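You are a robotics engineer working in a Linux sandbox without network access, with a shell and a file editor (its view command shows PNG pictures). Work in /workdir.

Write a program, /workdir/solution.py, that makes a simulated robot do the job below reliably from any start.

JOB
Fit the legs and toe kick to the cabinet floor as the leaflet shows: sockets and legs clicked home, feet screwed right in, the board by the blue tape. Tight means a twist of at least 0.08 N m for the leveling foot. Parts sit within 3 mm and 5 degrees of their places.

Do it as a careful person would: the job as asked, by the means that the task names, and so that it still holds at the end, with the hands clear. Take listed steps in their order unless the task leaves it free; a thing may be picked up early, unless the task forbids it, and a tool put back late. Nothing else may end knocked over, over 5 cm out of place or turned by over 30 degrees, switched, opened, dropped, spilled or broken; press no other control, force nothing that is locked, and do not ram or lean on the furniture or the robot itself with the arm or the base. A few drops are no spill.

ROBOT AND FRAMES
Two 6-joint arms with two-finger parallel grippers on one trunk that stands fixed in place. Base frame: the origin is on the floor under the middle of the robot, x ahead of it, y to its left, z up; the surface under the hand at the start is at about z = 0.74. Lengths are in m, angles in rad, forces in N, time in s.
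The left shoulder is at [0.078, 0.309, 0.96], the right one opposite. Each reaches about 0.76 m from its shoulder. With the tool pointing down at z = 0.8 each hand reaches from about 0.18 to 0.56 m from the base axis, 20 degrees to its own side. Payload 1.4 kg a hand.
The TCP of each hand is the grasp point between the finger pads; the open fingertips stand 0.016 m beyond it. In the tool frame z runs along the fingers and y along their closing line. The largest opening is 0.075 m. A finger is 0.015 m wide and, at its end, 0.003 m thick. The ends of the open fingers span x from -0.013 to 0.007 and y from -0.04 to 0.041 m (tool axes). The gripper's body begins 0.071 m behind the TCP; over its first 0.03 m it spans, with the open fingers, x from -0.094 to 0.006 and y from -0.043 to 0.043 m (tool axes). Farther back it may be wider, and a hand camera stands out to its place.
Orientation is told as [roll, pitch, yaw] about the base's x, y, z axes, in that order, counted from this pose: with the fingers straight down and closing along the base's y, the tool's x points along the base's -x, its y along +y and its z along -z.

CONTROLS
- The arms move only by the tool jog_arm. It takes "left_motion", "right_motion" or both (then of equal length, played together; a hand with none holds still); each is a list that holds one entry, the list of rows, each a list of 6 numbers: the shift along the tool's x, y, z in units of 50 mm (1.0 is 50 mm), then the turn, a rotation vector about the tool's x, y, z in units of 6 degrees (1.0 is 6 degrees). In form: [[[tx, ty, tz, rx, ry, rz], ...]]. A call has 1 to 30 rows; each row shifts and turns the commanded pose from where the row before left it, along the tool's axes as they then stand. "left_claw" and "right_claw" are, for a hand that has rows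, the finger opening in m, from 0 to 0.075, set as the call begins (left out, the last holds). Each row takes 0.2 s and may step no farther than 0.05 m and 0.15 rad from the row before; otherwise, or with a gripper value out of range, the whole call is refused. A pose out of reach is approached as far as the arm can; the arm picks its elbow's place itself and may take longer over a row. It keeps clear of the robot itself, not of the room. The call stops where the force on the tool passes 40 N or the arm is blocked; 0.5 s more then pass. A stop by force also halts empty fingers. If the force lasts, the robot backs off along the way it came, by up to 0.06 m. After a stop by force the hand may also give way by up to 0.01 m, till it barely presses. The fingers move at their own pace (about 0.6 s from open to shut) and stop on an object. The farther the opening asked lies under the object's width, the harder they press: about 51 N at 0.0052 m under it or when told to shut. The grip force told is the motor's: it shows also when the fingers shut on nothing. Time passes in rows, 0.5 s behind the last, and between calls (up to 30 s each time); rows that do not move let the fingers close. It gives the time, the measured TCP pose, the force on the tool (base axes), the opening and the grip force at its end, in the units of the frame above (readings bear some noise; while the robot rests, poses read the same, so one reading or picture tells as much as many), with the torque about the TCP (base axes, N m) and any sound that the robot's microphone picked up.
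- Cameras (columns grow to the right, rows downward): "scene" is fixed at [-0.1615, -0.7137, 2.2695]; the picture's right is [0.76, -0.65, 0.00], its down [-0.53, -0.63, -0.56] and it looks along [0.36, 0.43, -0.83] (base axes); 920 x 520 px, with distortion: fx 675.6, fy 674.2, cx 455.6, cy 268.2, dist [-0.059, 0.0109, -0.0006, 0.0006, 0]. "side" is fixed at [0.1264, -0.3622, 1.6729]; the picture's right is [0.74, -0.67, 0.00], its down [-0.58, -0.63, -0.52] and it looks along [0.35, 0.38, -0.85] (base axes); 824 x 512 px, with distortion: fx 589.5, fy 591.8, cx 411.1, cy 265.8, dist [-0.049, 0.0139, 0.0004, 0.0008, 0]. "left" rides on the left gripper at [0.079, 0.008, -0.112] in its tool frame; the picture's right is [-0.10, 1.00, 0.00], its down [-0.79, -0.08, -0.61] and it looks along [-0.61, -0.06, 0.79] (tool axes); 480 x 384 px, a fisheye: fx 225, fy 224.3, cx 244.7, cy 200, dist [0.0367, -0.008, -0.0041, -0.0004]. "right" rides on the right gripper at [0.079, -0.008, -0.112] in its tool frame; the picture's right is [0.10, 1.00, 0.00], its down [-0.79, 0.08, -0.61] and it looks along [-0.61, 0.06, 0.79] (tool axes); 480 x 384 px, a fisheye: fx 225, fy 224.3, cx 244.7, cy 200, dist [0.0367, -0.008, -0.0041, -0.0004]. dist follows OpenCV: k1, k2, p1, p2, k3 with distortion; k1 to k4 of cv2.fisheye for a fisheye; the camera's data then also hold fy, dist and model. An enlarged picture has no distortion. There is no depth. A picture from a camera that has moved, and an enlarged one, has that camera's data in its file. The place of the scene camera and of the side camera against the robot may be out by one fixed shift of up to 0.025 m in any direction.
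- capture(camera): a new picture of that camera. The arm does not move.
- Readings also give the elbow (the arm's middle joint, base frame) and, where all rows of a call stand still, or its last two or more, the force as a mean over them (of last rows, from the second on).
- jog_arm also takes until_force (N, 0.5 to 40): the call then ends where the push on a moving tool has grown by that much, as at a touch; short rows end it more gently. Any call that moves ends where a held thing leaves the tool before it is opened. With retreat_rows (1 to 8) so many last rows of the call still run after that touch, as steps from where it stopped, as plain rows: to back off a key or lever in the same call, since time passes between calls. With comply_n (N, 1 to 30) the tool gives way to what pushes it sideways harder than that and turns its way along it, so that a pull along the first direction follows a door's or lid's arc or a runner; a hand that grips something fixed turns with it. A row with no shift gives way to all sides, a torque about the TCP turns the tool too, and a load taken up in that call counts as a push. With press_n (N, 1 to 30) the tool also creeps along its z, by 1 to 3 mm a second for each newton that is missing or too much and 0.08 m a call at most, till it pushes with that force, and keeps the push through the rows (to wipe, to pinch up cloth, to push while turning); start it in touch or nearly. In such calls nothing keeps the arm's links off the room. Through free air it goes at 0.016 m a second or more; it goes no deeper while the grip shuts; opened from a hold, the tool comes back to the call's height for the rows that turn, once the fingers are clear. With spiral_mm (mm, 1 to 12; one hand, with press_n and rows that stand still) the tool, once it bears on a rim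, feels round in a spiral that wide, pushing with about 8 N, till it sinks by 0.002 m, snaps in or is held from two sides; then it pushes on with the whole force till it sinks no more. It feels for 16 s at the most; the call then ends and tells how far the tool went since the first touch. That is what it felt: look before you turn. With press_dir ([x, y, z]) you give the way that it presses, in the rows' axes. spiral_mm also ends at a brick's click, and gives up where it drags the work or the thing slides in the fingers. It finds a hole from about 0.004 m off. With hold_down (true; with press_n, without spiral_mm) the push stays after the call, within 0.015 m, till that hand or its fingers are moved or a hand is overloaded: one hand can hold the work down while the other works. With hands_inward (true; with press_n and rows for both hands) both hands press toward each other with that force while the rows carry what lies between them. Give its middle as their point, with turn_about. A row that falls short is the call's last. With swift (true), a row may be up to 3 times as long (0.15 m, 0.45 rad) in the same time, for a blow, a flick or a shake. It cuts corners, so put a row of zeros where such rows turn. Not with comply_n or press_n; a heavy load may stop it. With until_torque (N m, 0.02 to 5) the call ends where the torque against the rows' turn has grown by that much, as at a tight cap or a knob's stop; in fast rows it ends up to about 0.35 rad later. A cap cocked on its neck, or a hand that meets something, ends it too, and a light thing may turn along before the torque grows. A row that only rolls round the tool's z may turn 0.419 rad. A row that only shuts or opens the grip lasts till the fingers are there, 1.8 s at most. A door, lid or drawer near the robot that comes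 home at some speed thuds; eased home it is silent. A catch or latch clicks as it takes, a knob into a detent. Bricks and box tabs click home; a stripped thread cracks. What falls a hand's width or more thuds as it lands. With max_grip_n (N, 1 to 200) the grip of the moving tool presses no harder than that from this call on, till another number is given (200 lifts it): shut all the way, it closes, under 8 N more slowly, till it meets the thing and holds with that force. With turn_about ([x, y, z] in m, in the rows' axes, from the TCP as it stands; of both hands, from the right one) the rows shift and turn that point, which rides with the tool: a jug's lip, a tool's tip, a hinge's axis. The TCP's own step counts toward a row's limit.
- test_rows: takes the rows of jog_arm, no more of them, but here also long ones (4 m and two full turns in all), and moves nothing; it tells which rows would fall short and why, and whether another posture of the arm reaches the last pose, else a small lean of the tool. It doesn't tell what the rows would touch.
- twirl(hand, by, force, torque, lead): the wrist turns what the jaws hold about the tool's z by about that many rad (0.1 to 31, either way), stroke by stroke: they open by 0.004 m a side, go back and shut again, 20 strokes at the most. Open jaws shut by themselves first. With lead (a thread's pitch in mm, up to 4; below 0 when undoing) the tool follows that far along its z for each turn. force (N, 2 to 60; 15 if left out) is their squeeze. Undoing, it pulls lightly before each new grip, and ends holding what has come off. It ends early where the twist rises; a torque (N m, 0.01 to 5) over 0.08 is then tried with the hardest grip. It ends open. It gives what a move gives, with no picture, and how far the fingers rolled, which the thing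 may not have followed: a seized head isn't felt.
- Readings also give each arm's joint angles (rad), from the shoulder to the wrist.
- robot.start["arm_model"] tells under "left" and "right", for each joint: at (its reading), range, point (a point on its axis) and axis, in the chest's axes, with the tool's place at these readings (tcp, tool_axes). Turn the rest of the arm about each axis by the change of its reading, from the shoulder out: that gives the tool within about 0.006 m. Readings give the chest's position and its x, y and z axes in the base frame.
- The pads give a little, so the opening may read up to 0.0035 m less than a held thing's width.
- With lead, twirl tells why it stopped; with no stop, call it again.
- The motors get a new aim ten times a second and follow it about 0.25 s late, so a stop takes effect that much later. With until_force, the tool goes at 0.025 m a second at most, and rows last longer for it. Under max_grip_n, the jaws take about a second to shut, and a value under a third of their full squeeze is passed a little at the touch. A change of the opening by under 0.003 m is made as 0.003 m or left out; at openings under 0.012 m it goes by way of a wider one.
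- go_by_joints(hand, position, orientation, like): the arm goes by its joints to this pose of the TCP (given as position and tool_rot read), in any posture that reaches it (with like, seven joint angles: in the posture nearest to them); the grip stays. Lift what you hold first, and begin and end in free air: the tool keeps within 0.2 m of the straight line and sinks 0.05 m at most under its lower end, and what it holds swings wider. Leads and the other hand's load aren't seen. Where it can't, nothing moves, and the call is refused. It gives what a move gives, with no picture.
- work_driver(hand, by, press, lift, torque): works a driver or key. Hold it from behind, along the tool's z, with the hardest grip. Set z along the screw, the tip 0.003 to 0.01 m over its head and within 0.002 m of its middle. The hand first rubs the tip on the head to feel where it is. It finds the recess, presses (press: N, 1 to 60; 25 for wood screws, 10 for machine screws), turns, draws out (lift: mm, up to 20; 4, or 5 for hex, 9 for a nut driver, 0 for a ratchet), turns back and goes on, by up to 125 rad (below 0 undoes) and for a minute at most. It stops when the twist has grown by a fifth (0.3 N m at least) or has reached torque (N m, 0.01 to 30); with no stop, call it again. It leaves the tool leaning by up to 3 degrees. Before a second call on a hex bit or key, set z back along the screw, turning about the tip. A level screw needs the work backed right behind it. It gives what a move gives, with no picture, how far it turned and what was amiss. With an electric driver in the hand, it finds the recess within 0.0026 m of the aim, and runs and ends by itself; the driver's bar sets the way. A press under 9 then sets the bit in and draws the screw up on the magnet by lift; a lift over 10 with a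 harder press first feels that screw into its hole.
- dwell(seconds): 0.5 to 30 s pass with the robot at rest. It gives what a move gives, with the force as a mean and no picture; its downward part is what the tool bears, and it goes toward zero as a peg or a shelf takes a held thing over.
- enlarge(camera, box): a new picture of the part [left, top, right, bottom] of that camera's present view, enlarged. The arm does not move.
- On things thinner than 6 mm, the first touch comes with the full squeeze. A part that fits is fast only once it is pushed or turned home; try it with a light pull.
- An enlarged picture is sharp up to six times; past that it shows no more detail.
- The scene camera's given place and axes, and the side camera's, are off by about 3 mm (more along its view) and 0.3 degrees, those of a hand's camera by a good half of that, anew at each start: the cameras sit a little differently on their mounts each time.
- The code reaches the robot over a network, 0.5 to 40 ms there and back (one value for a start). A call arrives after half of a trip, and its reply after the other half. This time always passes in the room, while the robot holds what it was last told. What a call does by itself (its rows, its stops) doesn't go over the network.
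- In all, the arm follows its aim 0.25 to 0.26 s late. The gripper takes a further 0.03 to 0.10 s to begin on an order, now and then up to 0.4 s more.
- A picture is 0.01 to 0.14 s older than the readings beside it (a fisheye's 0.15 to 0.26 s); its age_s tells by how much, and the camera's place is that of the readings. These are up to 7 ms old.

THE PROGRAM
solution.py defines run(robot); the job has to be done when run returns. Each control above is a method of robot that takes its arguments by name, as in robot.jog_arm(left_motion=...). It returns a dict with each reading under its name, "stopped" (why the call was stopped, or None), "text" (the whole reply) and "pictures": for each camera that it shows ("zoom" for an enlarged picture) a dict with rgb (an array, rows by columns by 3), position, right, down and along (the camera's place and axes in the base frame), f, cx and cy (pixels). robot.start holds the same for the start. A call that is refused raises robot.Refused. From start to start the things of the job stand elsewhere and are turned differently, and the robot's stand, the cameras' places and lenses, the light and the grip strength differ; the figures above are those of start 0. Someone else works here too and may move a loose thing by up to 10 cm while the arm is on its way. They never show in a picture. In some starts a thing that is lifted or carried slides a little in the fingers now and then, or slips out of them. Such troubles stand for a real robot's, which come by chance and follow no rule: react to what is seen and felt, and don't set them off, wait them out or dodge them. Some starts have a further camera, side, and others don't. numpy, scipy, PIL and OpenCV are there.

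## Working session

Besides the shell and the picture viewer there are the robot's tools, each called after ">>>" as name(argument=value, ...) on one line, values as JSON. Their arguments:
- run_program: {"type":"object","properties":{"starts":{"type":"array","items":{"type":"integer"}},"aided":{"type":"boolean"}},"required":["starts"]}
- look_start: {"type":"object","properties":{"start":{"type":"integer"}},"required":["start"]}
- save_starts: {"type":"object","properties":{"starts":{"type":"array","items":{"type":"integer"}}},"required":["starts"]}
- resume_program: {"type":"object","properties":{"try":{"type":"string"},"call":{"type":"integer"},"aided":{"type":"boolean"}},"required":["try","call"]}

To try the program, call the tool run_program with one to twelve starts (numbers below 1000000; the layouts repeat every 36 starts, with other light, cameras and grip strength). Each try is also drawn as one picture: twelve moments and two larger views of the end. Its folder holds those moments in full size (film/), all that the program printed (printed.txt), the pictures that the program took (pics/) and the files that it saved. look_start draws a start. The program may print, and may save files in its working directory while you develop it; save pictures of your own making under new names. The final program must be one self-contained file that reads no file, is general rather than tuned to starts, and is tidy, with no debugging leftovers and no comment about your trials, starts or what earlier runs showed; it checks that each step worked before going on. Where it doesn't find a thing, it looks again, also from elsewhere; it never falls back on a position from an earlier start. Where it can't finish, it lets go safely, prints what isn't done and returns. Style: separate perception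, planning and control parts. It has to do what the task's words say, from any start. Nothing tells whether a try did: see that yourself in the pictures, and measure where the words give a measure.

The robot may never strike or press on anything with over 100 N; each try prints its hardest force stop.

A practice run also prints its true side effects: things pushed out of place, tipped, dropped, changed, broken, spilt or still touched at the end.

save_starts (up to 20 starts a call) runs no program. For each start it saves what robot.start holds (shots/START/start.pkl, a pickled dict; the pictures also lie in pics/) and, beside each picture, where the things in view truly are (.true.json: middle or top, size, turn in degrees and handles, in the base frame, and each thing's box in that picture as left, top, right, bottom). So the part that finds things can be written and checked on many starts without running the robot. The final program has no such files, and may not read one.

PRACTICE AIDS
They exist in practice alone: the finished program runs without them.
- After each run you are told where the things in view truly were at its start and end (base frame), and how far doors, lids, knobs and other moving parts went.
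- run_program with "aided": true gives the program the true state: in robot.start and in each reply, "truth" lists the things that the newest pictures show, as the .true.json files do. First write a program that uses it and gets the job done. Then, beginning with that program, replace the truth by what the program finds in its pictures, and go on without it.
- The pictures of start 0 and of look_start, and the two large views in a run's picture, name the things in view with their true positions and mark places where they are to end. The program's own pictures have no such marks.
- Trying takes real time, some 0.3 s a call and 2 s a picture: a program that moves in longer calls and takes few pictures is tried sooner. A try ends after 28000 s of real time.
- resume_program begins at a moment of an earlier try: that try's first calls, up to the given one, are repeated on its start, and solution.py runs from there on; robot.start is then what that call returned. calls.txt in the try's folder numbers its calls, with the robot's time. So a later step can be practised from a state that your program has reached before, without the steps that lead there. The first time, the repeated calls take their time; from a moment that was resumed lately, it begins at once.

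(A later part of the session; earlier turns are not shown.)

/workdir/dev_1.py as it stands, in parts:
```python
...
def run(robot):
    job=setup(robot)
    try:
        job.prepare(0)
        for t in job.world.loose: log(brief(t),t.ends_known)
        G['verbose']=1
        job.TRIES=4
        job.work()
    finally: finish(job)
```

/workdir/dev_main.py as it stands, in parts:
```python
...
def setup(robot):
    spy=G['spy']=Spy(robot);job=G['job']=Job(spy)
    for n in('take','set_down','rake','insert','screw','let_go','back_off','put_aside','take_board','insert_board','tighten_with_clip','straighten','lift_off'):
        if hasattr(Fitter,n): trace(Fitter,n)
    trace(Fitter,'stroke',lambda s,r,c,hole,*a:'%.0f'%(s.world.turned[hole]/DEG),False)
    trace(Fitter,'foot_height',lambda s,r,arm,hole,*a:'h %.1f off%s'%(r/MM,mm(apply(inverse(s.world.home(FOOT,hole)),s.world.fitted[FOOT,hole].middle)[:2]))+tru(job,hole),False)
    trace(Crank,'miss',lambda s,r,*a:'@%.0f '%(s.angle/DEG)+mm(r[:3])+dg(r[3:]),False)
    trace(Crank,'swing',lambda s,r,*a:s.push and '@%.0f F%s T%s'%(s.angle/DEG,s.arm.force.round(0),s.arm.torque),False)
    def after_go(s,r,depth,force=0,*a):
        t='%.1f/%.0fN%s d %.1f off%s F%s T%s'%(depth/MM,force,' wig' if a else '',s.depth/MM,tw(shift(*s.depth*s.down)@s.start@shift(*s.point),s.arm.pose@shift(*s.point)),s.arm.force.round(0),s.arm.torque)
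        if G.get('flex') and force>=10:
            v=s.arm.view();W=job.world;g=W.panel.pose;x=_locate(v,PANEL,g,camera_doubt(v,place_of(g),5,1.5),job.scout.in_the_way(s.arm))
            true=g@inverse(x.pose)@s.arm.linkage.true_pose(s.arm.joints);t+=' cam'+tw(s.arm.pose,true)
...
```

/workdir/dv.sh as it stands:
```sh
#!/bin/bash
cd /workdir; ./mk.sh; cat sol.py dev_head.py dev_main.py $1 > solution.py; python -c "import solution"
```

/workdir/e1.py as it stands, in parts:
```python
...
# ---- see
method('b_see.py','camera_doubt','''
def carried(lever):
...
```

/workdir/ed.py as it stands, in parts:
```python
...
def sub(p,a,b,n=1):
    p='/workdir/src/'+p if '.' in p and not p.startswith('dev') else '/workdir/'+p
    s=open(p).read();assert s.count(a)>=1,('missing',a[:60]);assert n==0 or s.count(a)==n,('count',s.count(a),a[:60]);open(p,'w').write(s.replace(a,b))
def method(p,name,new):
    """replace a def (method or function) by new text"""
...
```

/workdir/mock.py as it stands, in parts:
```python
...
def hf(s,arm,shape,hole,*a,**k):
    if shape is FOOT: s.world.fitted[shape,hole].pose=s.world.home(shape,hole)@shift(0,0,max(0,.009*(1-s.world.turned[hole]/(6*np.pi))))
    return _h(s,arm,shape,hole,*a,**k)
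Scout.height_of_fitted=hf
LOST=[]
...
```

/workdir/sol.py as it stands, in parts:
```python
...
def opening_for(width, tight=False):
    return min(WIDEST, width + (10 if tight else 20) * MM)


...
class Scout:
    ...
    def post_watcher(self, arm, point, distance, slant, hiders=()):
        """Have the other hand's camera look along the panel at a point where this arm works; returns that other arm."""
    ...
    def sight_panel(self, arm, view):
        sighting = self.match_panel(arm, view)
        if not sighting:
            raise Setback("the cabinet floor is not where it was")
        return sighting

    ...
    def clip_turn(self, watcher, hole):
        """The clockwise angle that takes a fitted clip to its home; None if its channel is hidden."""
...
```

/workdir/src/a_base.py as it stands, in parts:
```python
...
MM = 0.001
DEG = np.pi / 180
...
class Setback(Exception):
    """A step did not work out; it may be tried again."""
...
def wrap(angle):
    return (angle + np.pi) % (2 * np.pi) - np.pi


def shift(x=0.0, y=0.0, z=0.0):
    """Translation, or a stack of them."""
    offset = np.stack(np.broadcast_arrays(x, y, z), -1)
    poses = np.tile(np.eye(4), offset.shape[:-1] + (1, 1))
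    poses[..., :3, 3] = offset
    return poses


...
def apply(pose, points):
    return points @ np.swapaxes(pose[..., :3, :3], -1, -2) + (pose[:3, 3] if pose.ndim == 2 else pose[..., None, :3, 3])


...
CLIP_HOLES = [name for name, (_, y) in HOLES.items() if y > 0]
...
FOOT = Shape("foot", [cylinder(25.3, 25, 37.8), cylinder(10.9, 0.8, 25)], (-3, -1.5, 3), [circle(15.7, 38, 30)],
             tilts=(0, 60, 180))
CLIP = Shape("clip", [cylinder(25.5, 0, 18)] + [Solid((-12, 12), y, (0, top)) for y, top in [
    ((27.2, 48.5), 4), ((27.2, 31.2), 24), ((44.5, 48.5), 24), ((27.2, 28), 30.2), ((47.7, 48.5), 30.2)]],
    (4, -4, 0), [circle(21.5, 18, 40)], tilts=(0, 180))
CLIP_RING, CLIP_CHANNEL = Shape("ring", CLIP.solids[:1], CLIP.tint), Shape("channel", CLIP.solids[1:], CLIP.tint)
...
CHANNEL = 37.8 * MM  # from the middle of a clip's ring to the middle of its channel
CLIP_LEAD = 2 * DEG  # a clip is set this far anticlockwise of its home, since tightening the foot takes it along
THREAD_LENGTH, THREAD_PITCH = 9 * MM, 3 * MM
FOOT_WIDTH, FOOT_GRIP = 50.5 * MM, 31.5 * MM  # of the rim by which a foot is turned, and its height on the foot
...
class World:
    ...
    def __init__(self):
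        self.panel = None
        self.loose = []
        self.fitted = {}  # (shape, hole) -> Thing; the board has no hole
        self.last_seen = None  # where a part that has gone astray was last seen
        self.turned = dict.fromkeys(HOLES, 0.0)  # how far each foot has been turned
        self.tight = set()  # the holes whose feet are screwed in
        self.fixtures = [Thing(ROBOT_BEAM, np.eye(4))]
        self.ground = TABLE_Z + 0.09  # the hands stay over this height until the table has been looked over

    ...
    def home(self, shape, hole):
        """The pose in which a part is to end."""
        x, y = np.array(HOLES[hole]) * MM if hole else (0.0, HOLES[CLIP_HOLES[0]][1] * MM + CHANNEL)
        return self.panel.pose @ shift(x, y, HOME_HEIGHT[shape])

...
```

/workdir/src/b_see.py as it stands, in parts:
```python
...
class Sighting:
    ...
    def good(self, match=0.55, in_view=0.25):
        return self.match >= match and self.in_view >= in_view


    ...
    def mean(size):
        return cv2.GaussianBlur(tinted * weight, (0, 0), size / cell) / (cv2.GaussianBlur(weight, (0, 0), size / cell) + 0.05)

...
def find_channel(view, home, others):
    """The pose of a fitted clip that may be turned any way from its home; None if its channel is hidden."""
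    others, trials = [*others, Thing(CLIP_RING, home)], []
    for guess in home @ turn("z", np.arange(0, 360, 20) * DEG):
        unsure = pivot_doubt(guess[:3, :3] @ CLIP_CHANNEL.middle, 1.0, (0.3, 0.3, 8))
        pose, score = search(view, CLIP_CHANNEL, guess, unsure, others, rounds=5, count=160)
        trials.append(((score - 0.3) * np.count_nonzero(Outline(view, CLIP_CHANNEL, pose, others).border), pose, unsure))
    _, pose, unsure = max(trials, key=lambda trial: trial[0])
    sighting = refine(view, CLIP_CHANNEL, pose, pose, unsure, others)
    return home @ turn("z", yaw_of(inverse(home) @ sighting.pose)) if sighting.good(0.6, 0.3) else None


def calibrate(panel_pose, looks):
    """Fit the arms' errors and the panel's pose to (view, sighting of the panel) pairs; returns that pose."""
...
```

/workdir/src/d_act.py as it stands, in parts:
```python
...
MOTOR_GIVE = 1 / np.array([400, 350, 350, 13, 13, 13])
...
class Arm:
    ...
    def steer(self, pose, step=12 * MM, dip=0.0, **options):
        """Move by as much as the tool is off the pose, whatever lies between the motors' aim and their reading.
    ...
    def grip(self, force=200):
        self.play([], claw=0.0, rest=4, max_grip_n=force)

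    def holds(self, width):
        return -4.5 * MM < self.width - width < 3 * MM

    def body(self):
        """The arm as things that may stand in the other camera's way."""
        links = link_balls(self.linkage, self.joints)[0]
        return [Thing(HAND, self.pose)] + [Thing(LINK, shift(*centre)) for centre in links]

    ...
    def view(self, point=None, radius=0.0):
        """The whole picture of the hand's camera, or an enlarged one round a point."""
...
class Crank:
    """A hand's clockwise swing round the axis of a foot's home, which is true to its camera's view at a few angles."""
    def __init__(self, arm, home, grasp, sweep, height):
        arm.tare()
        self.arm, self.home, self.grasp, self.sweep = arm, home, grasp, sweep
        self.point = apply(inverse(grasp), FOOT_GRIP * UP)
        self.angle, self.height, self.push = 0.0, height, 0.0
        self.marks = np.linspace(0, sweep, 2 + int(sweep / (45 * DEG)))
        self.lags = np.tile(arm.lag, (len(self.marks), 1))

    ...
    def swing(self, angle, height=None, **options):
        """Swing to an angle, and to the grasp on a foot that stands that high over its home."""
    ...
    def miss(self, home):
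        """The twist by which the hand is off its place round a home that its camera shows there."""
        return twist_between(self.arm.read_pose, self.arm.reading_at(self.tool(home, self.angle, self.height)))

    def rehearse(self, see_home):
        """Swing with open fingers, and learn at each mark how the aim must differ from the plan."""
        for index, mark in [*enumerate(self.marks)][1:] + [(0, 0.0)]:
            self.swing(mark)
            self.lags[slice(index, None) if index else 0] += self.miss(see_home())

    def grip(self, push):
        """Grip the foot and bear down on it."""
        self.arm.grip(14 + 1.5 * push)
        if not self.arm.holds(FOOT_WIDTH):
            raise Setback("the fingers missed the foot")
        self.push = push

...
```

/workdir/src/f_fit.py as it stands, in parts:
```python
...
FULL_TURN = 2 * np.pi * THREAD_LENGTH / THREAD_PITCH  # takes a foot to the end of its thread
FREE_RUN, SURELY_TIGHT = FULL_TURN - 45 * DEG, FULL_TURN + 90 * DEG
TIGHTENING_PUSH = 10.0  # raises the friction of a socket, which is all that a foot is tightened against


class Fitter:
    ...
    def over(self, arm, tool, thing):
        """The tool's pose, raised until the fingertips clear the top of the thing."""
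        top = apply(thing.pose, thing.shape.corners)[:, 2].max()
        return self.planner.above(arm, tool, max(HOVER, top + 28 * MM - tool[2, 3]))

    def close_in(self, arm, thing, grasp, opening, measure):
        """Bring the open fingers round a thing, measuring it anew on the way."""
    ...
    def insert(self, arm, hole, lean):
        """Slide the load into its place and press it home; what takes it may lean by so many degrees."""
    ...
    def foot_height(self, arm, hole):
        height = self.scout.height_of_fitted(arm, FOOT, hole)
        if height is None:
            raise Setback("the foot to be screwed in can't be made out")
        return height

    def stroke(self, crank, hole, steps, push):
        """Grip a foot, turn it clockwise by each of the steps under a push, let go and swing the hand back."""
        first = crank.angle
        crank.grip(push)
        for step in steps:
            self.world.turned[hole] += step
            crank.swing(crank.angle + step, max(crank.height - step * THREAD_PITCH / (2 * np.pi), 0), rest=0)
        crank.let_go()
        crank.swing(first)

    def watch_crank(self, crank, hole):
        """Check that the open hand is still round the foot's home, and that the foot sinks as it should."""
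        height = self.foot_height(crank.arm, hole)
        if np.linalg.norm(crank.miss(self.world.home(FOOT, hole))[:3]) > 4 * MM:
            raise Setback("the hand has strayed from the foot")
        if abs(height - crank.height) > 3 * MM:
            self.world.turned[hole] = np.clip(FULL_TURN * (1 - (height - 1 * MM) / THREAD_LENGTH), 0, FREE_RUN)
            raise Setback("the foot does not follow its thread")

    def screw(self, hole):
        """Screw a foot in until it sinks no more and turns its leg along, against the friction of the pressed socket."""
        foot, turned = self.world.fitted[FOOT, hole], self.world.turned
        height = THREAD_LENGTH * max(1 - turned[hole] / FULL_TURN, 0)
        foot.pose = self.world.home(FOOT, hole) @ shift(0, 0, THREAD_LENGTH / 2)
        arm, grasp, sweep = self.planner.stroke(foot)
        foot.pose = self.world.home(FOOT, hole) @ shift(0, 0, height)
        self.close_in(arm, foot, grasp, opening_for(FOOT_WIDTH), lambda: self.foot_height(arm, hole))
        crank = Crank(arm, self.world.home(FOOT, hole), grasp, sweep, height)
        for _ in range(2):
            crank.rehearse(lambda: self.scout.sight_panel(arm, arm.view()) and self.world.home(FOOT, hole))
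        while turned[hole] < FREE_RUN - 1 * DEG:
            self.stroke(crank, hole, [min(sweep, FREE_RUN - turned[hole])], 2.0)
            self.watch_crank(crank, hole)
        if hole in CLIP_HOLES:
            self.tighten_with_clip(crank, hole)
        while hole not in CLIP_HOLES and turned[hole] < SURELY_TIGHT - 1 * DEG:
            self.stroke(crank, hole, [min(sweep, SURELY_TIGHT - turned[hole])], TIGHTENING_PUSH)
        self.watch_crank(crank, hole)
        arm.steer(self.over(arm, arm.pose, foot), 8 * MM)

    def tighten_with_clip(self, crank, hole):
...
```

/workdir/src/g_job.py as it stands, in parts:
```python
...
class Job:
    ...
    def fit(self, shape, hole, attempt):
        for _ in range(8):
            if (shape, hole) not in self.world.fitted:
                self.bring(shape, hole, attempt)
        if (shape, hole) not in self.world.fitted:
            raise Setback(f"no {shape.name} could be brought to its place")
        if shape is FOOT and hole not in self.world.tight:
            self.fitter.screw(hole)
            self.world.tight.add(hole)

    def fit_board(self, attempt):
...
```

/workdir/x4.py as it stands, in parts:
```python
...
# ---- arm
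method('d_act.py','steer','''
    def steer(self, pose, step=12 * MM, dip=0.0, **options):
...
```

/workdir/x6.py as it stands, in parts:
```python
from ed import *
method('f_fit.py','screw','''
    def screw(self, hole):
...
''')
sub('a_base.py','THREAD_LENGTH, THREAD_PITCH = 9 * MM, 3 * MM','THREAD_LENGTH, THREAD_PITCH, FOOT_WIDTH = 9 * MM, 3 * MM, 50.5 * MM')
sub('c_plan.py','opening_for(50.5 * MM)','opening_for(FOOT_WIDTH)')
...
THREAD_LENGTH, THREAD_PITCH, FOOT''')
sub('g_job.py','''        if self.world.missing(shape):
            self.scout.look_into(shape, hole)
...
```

View /workdir/v/a.png

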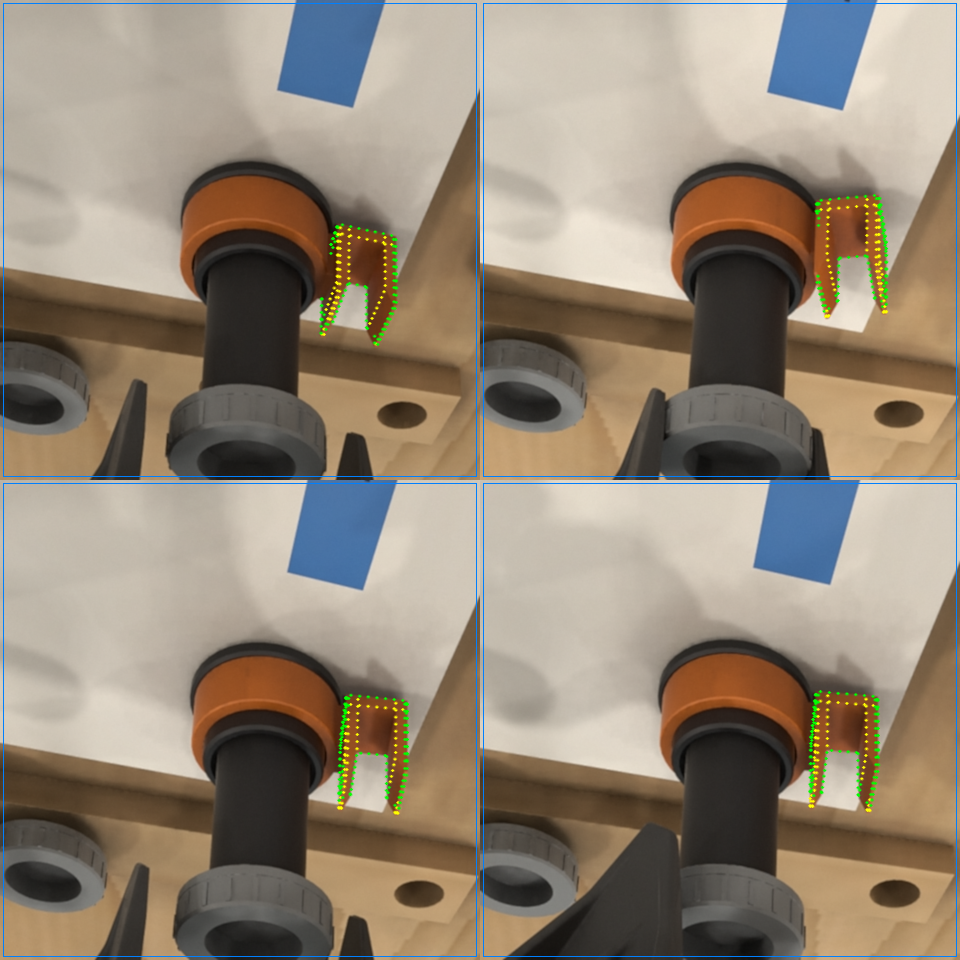

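```bash
cd /workdir; cat > /tmp/e.py <<'E'
import sys;sys.path.insert(0,'/workdir')
from ed import *
F='f_fit.py'
sub('b_see.py','if sighting.good(0.6, 0.3) else None\n\n\ndef calibrate','if sighting.good(0.45, 0.3) else None\n\n\ndef calibrate')
sub('a_base.py','CLIP_LEAD = 2 * DEG','CLIP_LEAD = 3 * DEG')
sub('a_base.py',"self.tight = set()  # the holes whose feet are screwed in","self.tight = set()  # the holes whose feet are tight")
method('d_act.py','rehearse','''
    def rehearse(self, see_home):
        """Swing with open fingers, and learn at each mark how the aim must differ from the plan."""
        for gain, index in itertools.product((1.0, 0.5), np.roll(range(len(self.marks)), -1)):
            self.swing(self.marks[index])
            self.lags[slice(index, None) if index and gain == 1 else index] += gain * self.miss(see_home())
''')
s=open('/workdir/src/d_act.py').read();i=s.index('    def grip(self, push):');open('/workdir/src/d_act.py','w').write(s[:i]+'''    def stroke(self, steps, push):
        """Grip the foot, turn it by each of the steps under a push, let go and swing back. Notes the twist after each step."""
        first = self.angle
        self.arm.grip(12 + 1.5 * push)
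        if not self.arm.holds(FOOT_WIDTH):
            raise Setback("the fingers missed the foot")
        self.push = push
        for step in steps:
            self.swing(self.angle + step, max(self.height - step * THREAD_PITCH / (2 * np.pi), 0), rest=0)
            self.twists.append(self.arm.torque[2])
        self.push = 0.0
        self.swing(self.angle - MOTOR_GIVE[5] * max(self.twists[-1] - 0.08, 0), rest=0)
        self.swing(self.angle, claw=opening_for(FOOT_WIDTH), rest=2)
        self.swing(first)

    @property
    def added_twist(self):
        """By how much the twist has lately stood over that of the free run."""
        return np.mean(self.twists[-2:]) - np.percentile(self.twists, 30)
''')
sub('d_act.py','self.angle, self.height, self.push = 0.0, height, 0.0','self.angle, self.height, self.push, self.twists = 0.0, height, 0.0, [0.05]')
sub(F,'''TIGHTENING_PUSH = 10.0  # raises the friction of a socket, which is all that a foot is tightened against
''','''TIGHT = 0.08  # N m
RUNNING_PUSH, TIGHTENING_PUSH = 5.0, 13.0  # these raise the friction of the socket, against which a foot is turned
''')
s=open('/workdir/src/'+F).read();i=s.index('    def stroke(self, crank');open('/workdir/src/'+F,'w').write(s[:i]+'''    def stroke(self, crank, hole, steps, push):
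        def counted():
            for step in steps:
                self.world.turned[hole] += step
                yield step

        crank.stroke(counted(), push)

    def watch_crank(self, crank, hole):
        """Check that the open hand is still round the foot's home, and that the foot sinks as it should."""
        height = self.foot_height(crank.arm, hole)
        if np.linalg.norm(crank.miss(self.world.home(FOOT, hole))[:2]) > 4 * MM:
            raise Setback("the hand has strayed from the foot")
        if abs(height - crank.height) > 2.5 * MM:
            self.world.turned[hole] = np.clip(FULL_TURN * (1 - (height - 1 * MM) / THREAD_LENGTH), 0, FREE_RUN)
            self.world.tight.discard(hole)
            raise Setback("the foot does not follow its thread")

    def screw(self, hole):
        """Screw a foot in until it is tight."""
        foot, turned = self.world.fitted[FOOT, hole], self.world.turned
        height = THREAD_LENGTH * max(1 - turned[hole] / FULL_TURN, 0)
        foot.pose = self.world.home(FOOT, hole) @ shift(0, 0, THREAD_LENGTH / 2)
        arm, grasp, sweep = self.planner.stroke(foot)
        foot.pose = self.world.home(FOOT, hole) @ shift(0, 0, height)
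        self.close_in(arm, foot, grasp, opening_for(FOOT_WIDTH), lambda: self.foot_height(arm, hole))
        crank = Crank(arm, self.world.home(FOOT, hole), grasp, sweep, height)
        crank.rehearse(lambda: self.scout.sight_panel(arm, arm.view()) and self.world.home(FOOT, hole))
        while turned[hole] < FREE_RUN - 1 * DEG:
            self.stroke(crank, hole, [min(sweep, FREE_RUN - turned[hole])], RUNNING_PUSH)
            self.watch_crank(crank, hole)
        (self.tighten_with_clip if hole in CLIP_HOLES else self.tighten)(crank, hole)
        self.watch_crank(crank, hole)
        arm.steer(self.over(arm, arm.pose, foot), 8 * MM)

    def tighten(self, crank, hole):
        """Turn a foot on past the end of its thread, where its leg turns along, and press harder until the twist is enough."""
        push = TIGHTENING_PUSH
        while hole not in self.world.tight:
            if push > 2 * TIGHTENING_PUSH:
                raise Setback("the foot does not come tight")
            self.stroke(crank, hole, np.array([0.8, 0.1, 0.1]) * crank.sweep, push)
            if self.world.turned[hole] > SURELY_TIGHT:
                push += 4
                if crank.added_twist > TIGHT:
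                    self.world.tight.add(hole)

    def tighten_with_clip(self, crank, hole):
        """Turn a foot on in small steps until it is tight, while the other hand's camera watches the clip on its leg.

        A clip that is taken past its home is taken on round, for turning back would loosen the foot.
        """
        channel, span, world = apply(self.world.home(CLIP, hole), CLIP_CHANNEL.middle), 24 * DEG, self.world
        seen = []  # the clip's turn, and the foot's

        def next_step():
            """How far to turn on; None if the clip is hidden where it matters."""
            yaw = self.scout.clip_turn(watcher, hole)
            if yaw is None:
                far = hole in world.tight and seen and seen[-1][0] % (2 * np.pi) + seen[-1][1] - world.turned[hole] > 2 * span
                return span if far else None
            seen.append((yaw, world.turned[hole]))
            yaws = np.array(seen)[:, 0]
            followed = wrap(np.median(yaws[:5]) - yaws[-2:])
            if followed.min() > 2.5 * DEG or crank.added_twist > TIGHT * (1.2 if followed[-1] > 1 * DEG else 1.8):
                world.tight.add(hole)
            if hole not in world.tight:
                return (0.2 if followed[-1] > 2.5 * DEG else 1.5 if followed[-1] > 1 * DEG else 3.2) * DEG
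            left = yaw % (2 * np.pi)
            return 0.0 if abs(yaw) < 4.5 * DEG else max(left - 14 * DEG, 0.7 * left)

        def steps():
            room = span
            while room > 1 * DEG and (step := next_step()):
                yield min(room, step)
                room -= step

        for first in np.array([0, 0.5, 1, 0.25, 0.75]) * (crank.sweep - span):
            crank.swing(first + span)
            swept = crank.arm.body()
            crank.swing(first)
            watcher = self.scout.post_watcher(crank.arm, channel, 0.38, 50 * DEG, swept)
            for _ in range(25):
                step = next_step()
                if step == 0:
                    return
                if step is None:
                    break
                self.stroke(crank, hole, steps(), TIGHTENING_PUSH)
        raise Setback("the clip does not come round to its place")
''')
sub('g_job.py','''        if shape is FOOT and hole not in self.world.tight:
            self.fitter.screw(hole)
            self.world.tight.add(hole)
''','''        if shape is FOOT:
            self.fitter.screw(hole)
''')
sub('dev_main.py',"lambda s,r,c,hole,*a:'%.0f'%(s.world.turned[hole]/DEG),False)","lambda s,r,c,hole,*a:'%.0f tw %.2f add %.2f'%(s.world.turned[hole]/DEG,c.twists[-1],c.added_twist),False)")
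m=open('/workdir/mock.py').read()
m=m.replace("LOST=[]","Crank.added_twist=property(lambda s:.2*(s.height==0 and len(s.twists)>28 or s.push==0 and s.height==0))\nLOST=[]")
open('/workdir/mock.py','w').write(m)
E
python /tmp/e.py; ./mk.sh; python mock.py "[0]" 1;./dv.sh dev_1.py; sed -i "s/G\['verbose'\]=1/G['verbose']=1;G['flex']=True/" dev_1.py; ./dv.sh dev_1.py
```

```text
0 fit 15 n537 t1176 Sl28 Sl10 Sl10 Sl28 Cr20 Cr0^ Cl10 Ll36 Ll59 Ll60 RAKE-legl40/70 RAKE-legl40/70 Ll50 Fr28 (r30/120) Fl20 (l10/120) Fr0 (r0/120) Fr55 (l0/120) Bl x-0 p20 sk24 ln3 31s
```

>>> run_program(starts=[0,4,5,25,3,23], aided=true)

```text
start 0: the program ran to its end; ended at 1904 s after 1320 calls; force stops 0; side effects: lg kick is still touched; picture: runs/029_start0/film.png
truly, at the start (base frame, m): cabinet floor middle [0.462, 0.115, 0.749], turned -92.0 degrees; toe kick clip middle [0.339, -0.234, 0.755], turned -5.0 degrees; toe kick clip middle [0.486, -0.354, 0.755], turned -69.0 degrees; toe kick board middle [0.667, 0.138, 0.784], turned -90.0 degrees; leg socket middle [0.335, 0.395, 0.762], turned -5.0 degrees; cabinet leg middle [0.333, 0.48, 0.756], turned -140.0 degrees; leveling foot middle [0.372, -0.148, 0.759], turned -90.0 degrees; leg socket middle [0.423, 0.428, 0.762], turned -38.0 degrees; cabinet leg middle [0.468, 0.498, 0.756], turned -87.0 degrees; leveling foot middle [0.449, -0.243, 0.759], turned -54.0 degrees; leg socket middle [0.543, 0.388, 0.763], turned -90.0 degrees; cabinet leg middle [0.533, 0.456, 0.78], turned -89.0 degrees; leveling foot middle [0.754, -0.201, 0.759], turned 2.0 degrees; leg socket middle [0.628, 0.388, 0.763], turned -90.0 degrees; cabinet leg middle [0.673, 0.517, 0.756], turned 126.0 degrees; leveling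 foot middle [0.597, -0.247, 0.759], turned -173.0 degrees
truly, at the end (base frame, m): cabinet floor middle [0.457, 0.116, 0.749], turned -90.0 degrees; toe kick clip middle [0.548, 0.27, 0.778], turned -91.0 degrees; toe kick clip middle [0.545, -0.04, 0.778], turned -94.0 degrees; toe kick board middle [0.665, 0.138, 0.784], turned -90.0 degrees; leg socket middle [0.534, -0.04, 0.767], turned -73.0 degrees; cabinet leg middle [0.378, -0.039, 0.803], turned 16.0 degrees; leveling foot middle [0.536, 0.27, 0.838], turned -74.0 degrees; leg socket middle [0.536, 0.27, 0.767], turned -74.0 degrees; cabinet leg middle [0.536, 0.27, 0.803], turned 161.0 degrees; leveling foot middle [0.534, -0.04, 0.838], turned -37.0 degrees; leg socket middle [0.378, -0.038, 0.767], turned 64.0 degrees; cabinet leg middle [0.534, -0.04, 0.803], turned -128.0 degrees; leveling foot middle [0.379, 0.271, 0.839], turned -140.0 degrees; leg socket middle [0.38, 0.271, 0.767], turned 70.0 degrees; cabinet leg middle [0.38, 0.271, 0.803], turned 24.0 degrees; leveling foot middle [0.378, -0.039, 0.839], turned 30.0 degrees
Setback: the leg would not go into its place.
Setback: the hand has strayed from the foot.
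Setback: the board sits awry in the hand.
Setback: the board slipped out of the hand.
Setback: the board slipped out of the hand.
Setback: the board slipped out of the hand.
t 1904 n 1320 fitted 14

start 4: the program ran to its end; ended at 1802 s after 1296 calls; force stops 1, the hardest at 50 N; side effects: none; picture: runs/029_start4/film.png
truly, at the start (base frame, m): cabinet floor middle [0.377, 0.174, 0.749], turned -96.0 degrees; toe kick clip middle [0.302, -0.287, 0.755], turned -22.0 degrees; toe kick clip middle [0.597, -0.203, 0.755], turned -37.0 degrees; toe kick board middle [0.568, 0.17, 0.784], turned -90.0 degrees; leg socket middle [0.273, 0.438, 0.763], turned -90.0 degrees; cabinet leg middle [0.248, 0.501, 0.756], turned -113.0 degrees; leveling foot middle [0.243, -0.152, 0.759], turned -4.0 degrees; leg socket middle [0.358, 0.438, 0.763], turned -90.0 degrees; cabinet leg middle [0.326, 0.537, 0.756], turned 137.0 degrees; leveling foot middle [0.338, -0.188, 0.759], turned 3.0 degrees; leg socket middle [0.443, 0.438, 0.763], turned -90.0 degrees; cabinet leg middle [0.451, 0.53, 0.756], turned 82.0 degrees; leveling foot middle [0.447, -0.251, 0.759], turned -88.0 degrees; leg socket middle [0.528, 0.438, 0.763], turned -90.0 degrees; cabinet leg middle [0.647, 0.459, 0.78], turned -79.0 degrees; leveling foot middle [0.606, -0.095, 0.759], turned -96.0 degrees
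truly, at the end (base frame, m): cabinet floor middle [0.376, 0.175, 0.749], turned -96.0 degrees; toe kick clip middle [0.449, 0.012, 0.779], turned -97.0 degrees; toe kick clip middle [0.481, 0.319, 0.779], turned -97.0 degrees; toe kick board middle [0.494, 0.163, 0.81], turned -96.0 degrees; leg socket middle [0.282, 0.029, 0.767], turned 30.0 degrees; cabinet leg middle [0.282, 0.029, 0.803], turned -151.0 degrees; leveling foot middle [0.437, 0.013, 0.838], turned 20.0 degrees; leg socket middle [0.469, 0.321, 0.767], turned -104.0 degrees; cabinet leg middle [0.47, 0.321, 0.803], turned 179.0 degrees; leveling foot middle [0.47, 0.321, 0.838], turned 64.0 degrees; leg socket middle [0.437, 0.013, 0.767], turned -76.0 degrees; cabinet leg middle [0.314, 0.338, 0.803], turned 43.0 degrees; leveling foot middle [0.282, 0.029, 0.838], turned 127.0 degrees; leg socket middle [0.314, 0.338, 0.767], turned 84.0 degrees; cabinet leg middle [0.437, 0.013, 0.803], turned -134.0 degrees; leveling foot middle [0.314, 0.338, 0.838], turned 155.0 degrees
Setback: the leg did not go right home.
Setback: the foot sits awry in the hand.
t 1802 n 1296 fitted 15

start 5: the program ran to its end; ended at 1622 s after 1179 calls; force stops 1, the hardest at 40 N; side effects: none; picture: runs/029_start5/film.png
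truly, at the start (base frame, m): cabinet floor middle [0.465, 0.119, 0.749], turned -90.0 degrees; toe kick clip middle [0.606, -0.342, 0.755], turned -116.0 degrees; toe kick clip middle [0.698, -0.238, 0.755], turned 0.0 degrees; toe kick board middle [0.668, 0.12, 0.784], turned -90.0 degrees; leg socket middle [0.373, 0.388, 0.763], turned -90.0 degrees; cabinet leg middle [0.344, 0.498, 0.756], turned -155.0 degrees; leveling foot middle [0.368, -0.237, 0.759], turned -132.0 degrees; leg socket middle [0.458, 0.388, 0.763], turned -90.0 degrees; cabinet leg middle [0.426, 0.469, 0.756], turned 37.0 degrees; leveling foot middle [0.457, -0.148, 0.759], turned -90.0 degrees; leg socket middle [0.543, 0.388, 0.763], turned -90.0 degrees; cabinet leg middle [0.514, 0.489, 0.756], turned 7.0 degrees; leveling foot middle [0.495, -0.22, 0.759], turned -11.0 degrees; leg socket middle [0.628, 0.388, 0.763], turned -90.0 degrees; cabinet leg middle [0.617, 0.482, 0.756], turned 159.0 degrees; leveling foot middle [0.746, -0.122, 0.759], turned -82.0 degrees
truly, at the end (base frame, m): cabinet floor middle [0.475, 0.118, 0.749], turned -93.0 degrees; toe kick clip middle [0.555, -0.042, 0.778], turned -95.0 degrees; toe kick clip middle [0.574, 0.268, 0.778], turned -92.0 degrees; toe kick board middle [0.668, 0.12, 0.784], turned -90.0 degrees; leg socket middle [0.388, -0.032, 0.767], turned -10.0 degrees; cabinet leg middle [0.544, -0.042, 0.803], turned 72.0 degrees; leveling foot middle [0.563, 0.268, 0.838], turned -91.0 degrees; leg socket middle [0.563, 0.268, 0.767], turned -170.0 degrees; cabinet leg middle [0.478, 0.27, 0.798], turned -169.0 degrees; leveling foot middle [0.388, -0.032, 0.838], turned 107.0 degrees; leg socket middle [0.544, -0.042, 0.767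], turned -147.0 degrees; cabinet leg middle [0.388, -0.032, 0.803], turned -54.0 degrees; leveling foot middle [0.544, -0.042, 0.838], turned 1.0 degrees; leg socket middle [0.407, 0.278, 0.768], turned -111.0 degrees; cabinet leg middle [0.563, 0.268, 0.803], turned -110.0 degrees; leveling foot middle [0.409, 0.278, 0.785], turned -48.0 degrees
Setback: the leg is not where the hand can take it.
Setback: something is in the fingers' way to the leg.
Setback: the cabinet floor is not where it was.
Setback: the foot did not go right home.
Setback: a foot is not where it was.
Setback: a foot is not where it was.
Setback: a foot is not where it was.
t 1622 n 1179 fitted 13

start 25: the program ran to its end; ended at 1568 s after 1091 calls; force stops 1, the hardest at 40 N; side effects: none; picture: runs/029_start25/film.png
truly, at the start (base frame, m): cabinet floor middle [0.343, 0.208, 0.749], turned -89.0 degrees; toe kick clip middle [0.293, -0.177, 0.755], turned -7.0 degrees; toe kick clip middle [0.423, -0.229, 0.755], turned 13.0 degrees; toe kick board middle [0.518, 0.22, 0.784], turned -90.0 degrees; leg socket middle [0.223, 0.488, 0.763], turned -90.0 degrees; cabinet leg middle [0.223, 0.569, 0.756], turned 154.0 degrees; leveling foot middle [0.206, -0.201, 0.759], turned 23.0 degrees; leg socket middle [0.308, 0.488, 0.763], turned -90.0 degrees; cabinet leg middle [0.308, 0.593, 0.78], turned -60.0 degrees; leveling foot middle [0.539, -0.126, 0.759], turned 10.0 degrees; leg socket middle [0.393, 0.488, 0.763], turned -90.0 degrees; cabinet leg middle [0.369, 0.613, 0.756], turned -84.0 degrees; leveling foot middle [0.392, -0.048, 0.759], turned -90.0 degrees; leg socket middle [0.478, 0.488, 0.763], turned -90.0 degrees; cabinet leg middle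 [0.549, 0.563, 0.756], turned -28.0 degrees; leveling foot middle [0.477, -0.048, 0.759], turned -90.0 degrees
truly, at the end (base frame, m): cabinet floor middle [0.342, 0.208, 0.749], turned -89.0 degrees; toe kick clip middle [0.434, 0.056, 0.778], turned -87.0 degrees; toe kick clip middle [0.428, 0.365, 0.778], turned -91.0 degrees; toe kick board middle [0.518, 0.22, 0.784], turned -90.0 degrees; leg socket middle [0.26, 0.362, 0.767], turned -85.0 degrees; cabinet leg middle [0.416, 0.365, 0.803], turned -173.0 degrees; leveling foot middle [0.206, -0.201, 0.759], turned 23.0 degrees; leg socket middle [0.267, 0.052, 0.767], turned -6.0 degrees; cabinet leg middle [0.423, 0.055, 0.803], turned -152.0 degrees; leveling foot middle [0.266, 0.052, 0.838], turned -148.0 degrees; leg socket middle [0.416, 0.365, 0.767], turned -97.0 degrees; cabinet leg middle [0.266, 0.052, 0.803], turned -164.0 degrees; leveling foot middle [0.423, 0.055, 0.838], turned -140.0 degrees; leg socket middle [0.423, 0.055, 0.767], turned -160.0 degrees; cabinet leg middle [0.26, 0.362, 0.804], turned -89.0 degrees; leveling foot middle [0.416, 0.365, 0.838], turned -64.0 degrees
Setback: the foot does not follow its thread.
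Setback: the foot is not where the hand can take it.
Setback: the foot is not where the hand can take it.
Setback: something is in the fingers' way to the foot.
Setback: the foot is not where the hand can take it.
t 1568 n 1091 fitted 13

start 3: the program ran to its end; ended at 1879 s after 1353 calls; force stops 0; side effects: none; picture: runs/029_start3/film.png
truly, at the start (base frame, m): cabinet floor middle [0.383, 0.055, 0.749], turned -87.0 degrees; toe kick clip middle [0.271, -0.418, 0.755], turned -102.0 degrees; toe kick clip middle [0.543, -0.375, 0.755], turned 107.0 degrees; toe kick board middle [0.568, 0.07, 0.784], turned -90.0 degrees; leg socket middle [0.273, 0.338, 0.763], turned -90.0 degrees; cabinet leg middle [0.261, 0.465, 0.756], turned 109.0 degrees; leveling foot middle [0.406, -0.282, 0.759], turned 16.0 degrees; leg socket middle [0.358, 0.338, 0.763], turned -90.0 degrees; cabinet leg middle [0.334, 0.46, 0.756], turned 107.0 degrees; leveling foot middle [0.232, -0.288, 0.759], turned 132.0 degrees; leg socket middle [0.443, 0.338, 0.763], turned -90.0 degrees; cabinet leg middle [0.446, 0.453, 0.756], turned 4.0 degrees; leveling foot middle [0.424, -0.418, 0.759], turned 27.0 degrees; leg socket middle [0.528, 0.338, 0.763], turned -90.0 degrees; cabinet leg middle [0.652, 0.464, 0.756], turned 12.0 degrees; leveling foot middle [0.588, -0.248, 0.759], turned -113.0 degrees
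truly, at the end (base frame, m): cabinet floor middle [0.377, 0.054, 0.749], turned -85.0 degrees; toe kick clip middle [0.48, -0.092, 0.779], turned -84.0 degrees; toe kick clip middle [0.453, 0.217, 0.779], turned -85.0 degrees; toe kick board middle [0.498, 0.062, 0.81], turned -85.0 degrees; leg socket middle [0.313, -0.107, 0.767], turned -24.0 degrees; cabinet leg middle [0.441, 0.215, 0.803], turned 165.0 degrees; leveling foot middle [0.468, -0.093, 0.838], turned 45.0 degrees; leg socket middle [0.441, 0.215, 0.767], turned -105.0 degrees; cabinet leg middle [0.468, -0.093, 0.803], turned 138.0 degrees; leveling foot middle [0.441, 0.215, 0.838], turned -147.0 degrees; leg socket middle [0.468, -0.093, 0.767], turned -138.0 degrees; cabinet leg middle [0.313, -0.107, 0.803], turned -92.0 degrees; leveling foot middle [0.313, -0.107, 0.838], turned -122.0 degrees; leg socket middle [0.286, 0.202, 0.767], turned 45.0 degrees; cabinet leg middle [0.286, 0.202, 0.803], turned 66.0 degrees; leveling foot middle [0.286, 0.202, 0.838], turned 116.0 degrees
Setback: the left arm did not get through (stopped in row 9 (left hand): the held thing left the tool; the commanded pose is now the measured one).
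Setback: a leg is not where it was.
Setback: something is in the fingers' way to the leg.
t 1879 n 1353 fitted 15

start 23: the program ran to its end; ended at 721 s after 490 calls; force stops 0; side effects: none; picture: runs/029_start23/film.png
truly, at the start (base frame, m): cabinet floor middle [0.471, 0.154, 0.749], turned -94.0 degrees; toe kick clip middle [0.437, -0.21, 0.755], turned -74.0 degrees; toe kick clip middle [0.681, -0.178, 0.755], turned 115.0 degrees; toe kick board middle [0.693, 0.147, 0.784], turned -90.0 degrees; leg socket middle [0.323, 0.435, 0.761], turned -56.0 degrees; cabinet leg middle [0.333, 0.523, 0.756], turned -25.0 degrees; leveling foot middle [0.341, -0.184, 0.759], turned -39.0 degrees; leg socket middle [0.458, 0.438, 0.763], turned -90.0 degrees; cabinet leg middle [0.46, 0.527, 0.756], turned -167.0 degrees; leveling foot middle [0.532, -0.172, 0.759], turned -103.0 degrees; leg socket middle [0.543, 0.438, 0.763], turned -90.0 degrees; cabinet leg middle [0.57, 0.505, 0.756], turned 130.0 degrees; leveling foot middle [0.502, -0.288, 0.759], turned 97.0 degrees; leg socket middle [0.628, 0.438, 0.763], turned -90.0 degrees; cabinet leg middle [0.758, 0.496, 0.756], turned 148.0 degrees; leveling foot middle [0.657, -0.267, 0.759], turned -19.0 degrees
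truly, at the end (base frame, m): cabinet floor middle [0.466, 0.157, 0.749], turned -96.0 degrees; toe kick clip middle [0.542, -0.005, 0.779], turned -91.0 degrees; toe kick clip middle [0.571, 0.304, 0.778], turned -92.0 degrees; toe kick board middle [0.693, 0.147, 0.784], turned -90.0 degrees; leg socket middle [0.374, 0.011, 0.767], turned -154.0 degrees; cabinet leg middle [0.53, -0.005, 0.804], turned 139.0 degrees; leveling foot middle [0.341, -0.184, 0.759], turned -39.0 degrees; leg socket middle [0.559, 0.304, 0.767], turned 147.0 degrees; cabinet leg middle [0.559, 0.304, 0.803], turned 93.0 degrees; leveling foot middle [0.532, -0.172, 0.759], turned -103.0 degrees; leg socket middle [0.529, -0.005, 0.768], turned -140.0 degrees; cabinet leg middle [0.374, 0.012, 0.804], turned 138.0 degrees; leveling foot middle [0.502, -0.288, 0.759], turned 97.0 degrees; leg socket middle [0.404, 0.319, 0.767], turned -109.0 degrees; cabinet leg middle [0.725, 0.483, 0.756], turned -104.0 degrees; leveling foot middle [0.657, -0.267, 0.759], turned -19.0 degrees
Setback: something is in the fingers' way to the leg.
Setback: the leg is not where the hand can take it.
Setback: something is in the fingers' way to the leg.
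Setback: a leg is out of reach.
Setback: a leg is out of reach.
Setback: a leg is out of reach.
t 721 n 490 fitted 9
```

```bash
cd /workdir; ls; wc -l src/*.py; ls runs | tail -20
```

```text
__pycache__
dev_1.py
dev_2.py
dev_head.py
dev_main.py
dev_r.py
dev_survey.py
dev_t.py
dev_x.py
dev_y.py
devcam.py
devexp.py
devkin.py
devlib.py
dv.sh
e1.py
ed.py
lg.sh
lib_truth.py
log.txt
m0.txt
m1.txt
mk.sh
mock.py
pics
runs
shots
show_truth.py
sol.py
solution.py
src
src_bak1
src_bak2
start0
t1.py
t2.py
t3.py
t4.py
t5.py
t6.py
t7.py
t8.py
t9.py
u1.py
u2.py
u3.py
u4.py
u5.py
u6.py
u7.py
u8.py
u9.py
v
w0.py
w1.py
w2.py
w3.py
w4.py
w5.py
w6.py
x1.py
x2.py
x3.py
x4.py
x5.py
x6.py
y1.py
y2.py
   417 src/a_base.py
   400 src/b_see.py
   381 src/c_plan.py
   218 src/d_act.py
   336 src/e_job.py
   329 src/f_fit.py
    94 src/g_job.py
  2175 total
024_start3
025_start0
025_start25
025_start3
025_start5
026_start0
026_start25
026_start4
026_start5
027_start0
027_start25
027_start4
027_start5
028_start5
029_start0
029_start23
029_start25
029_start3
029_start4
029_start5
```

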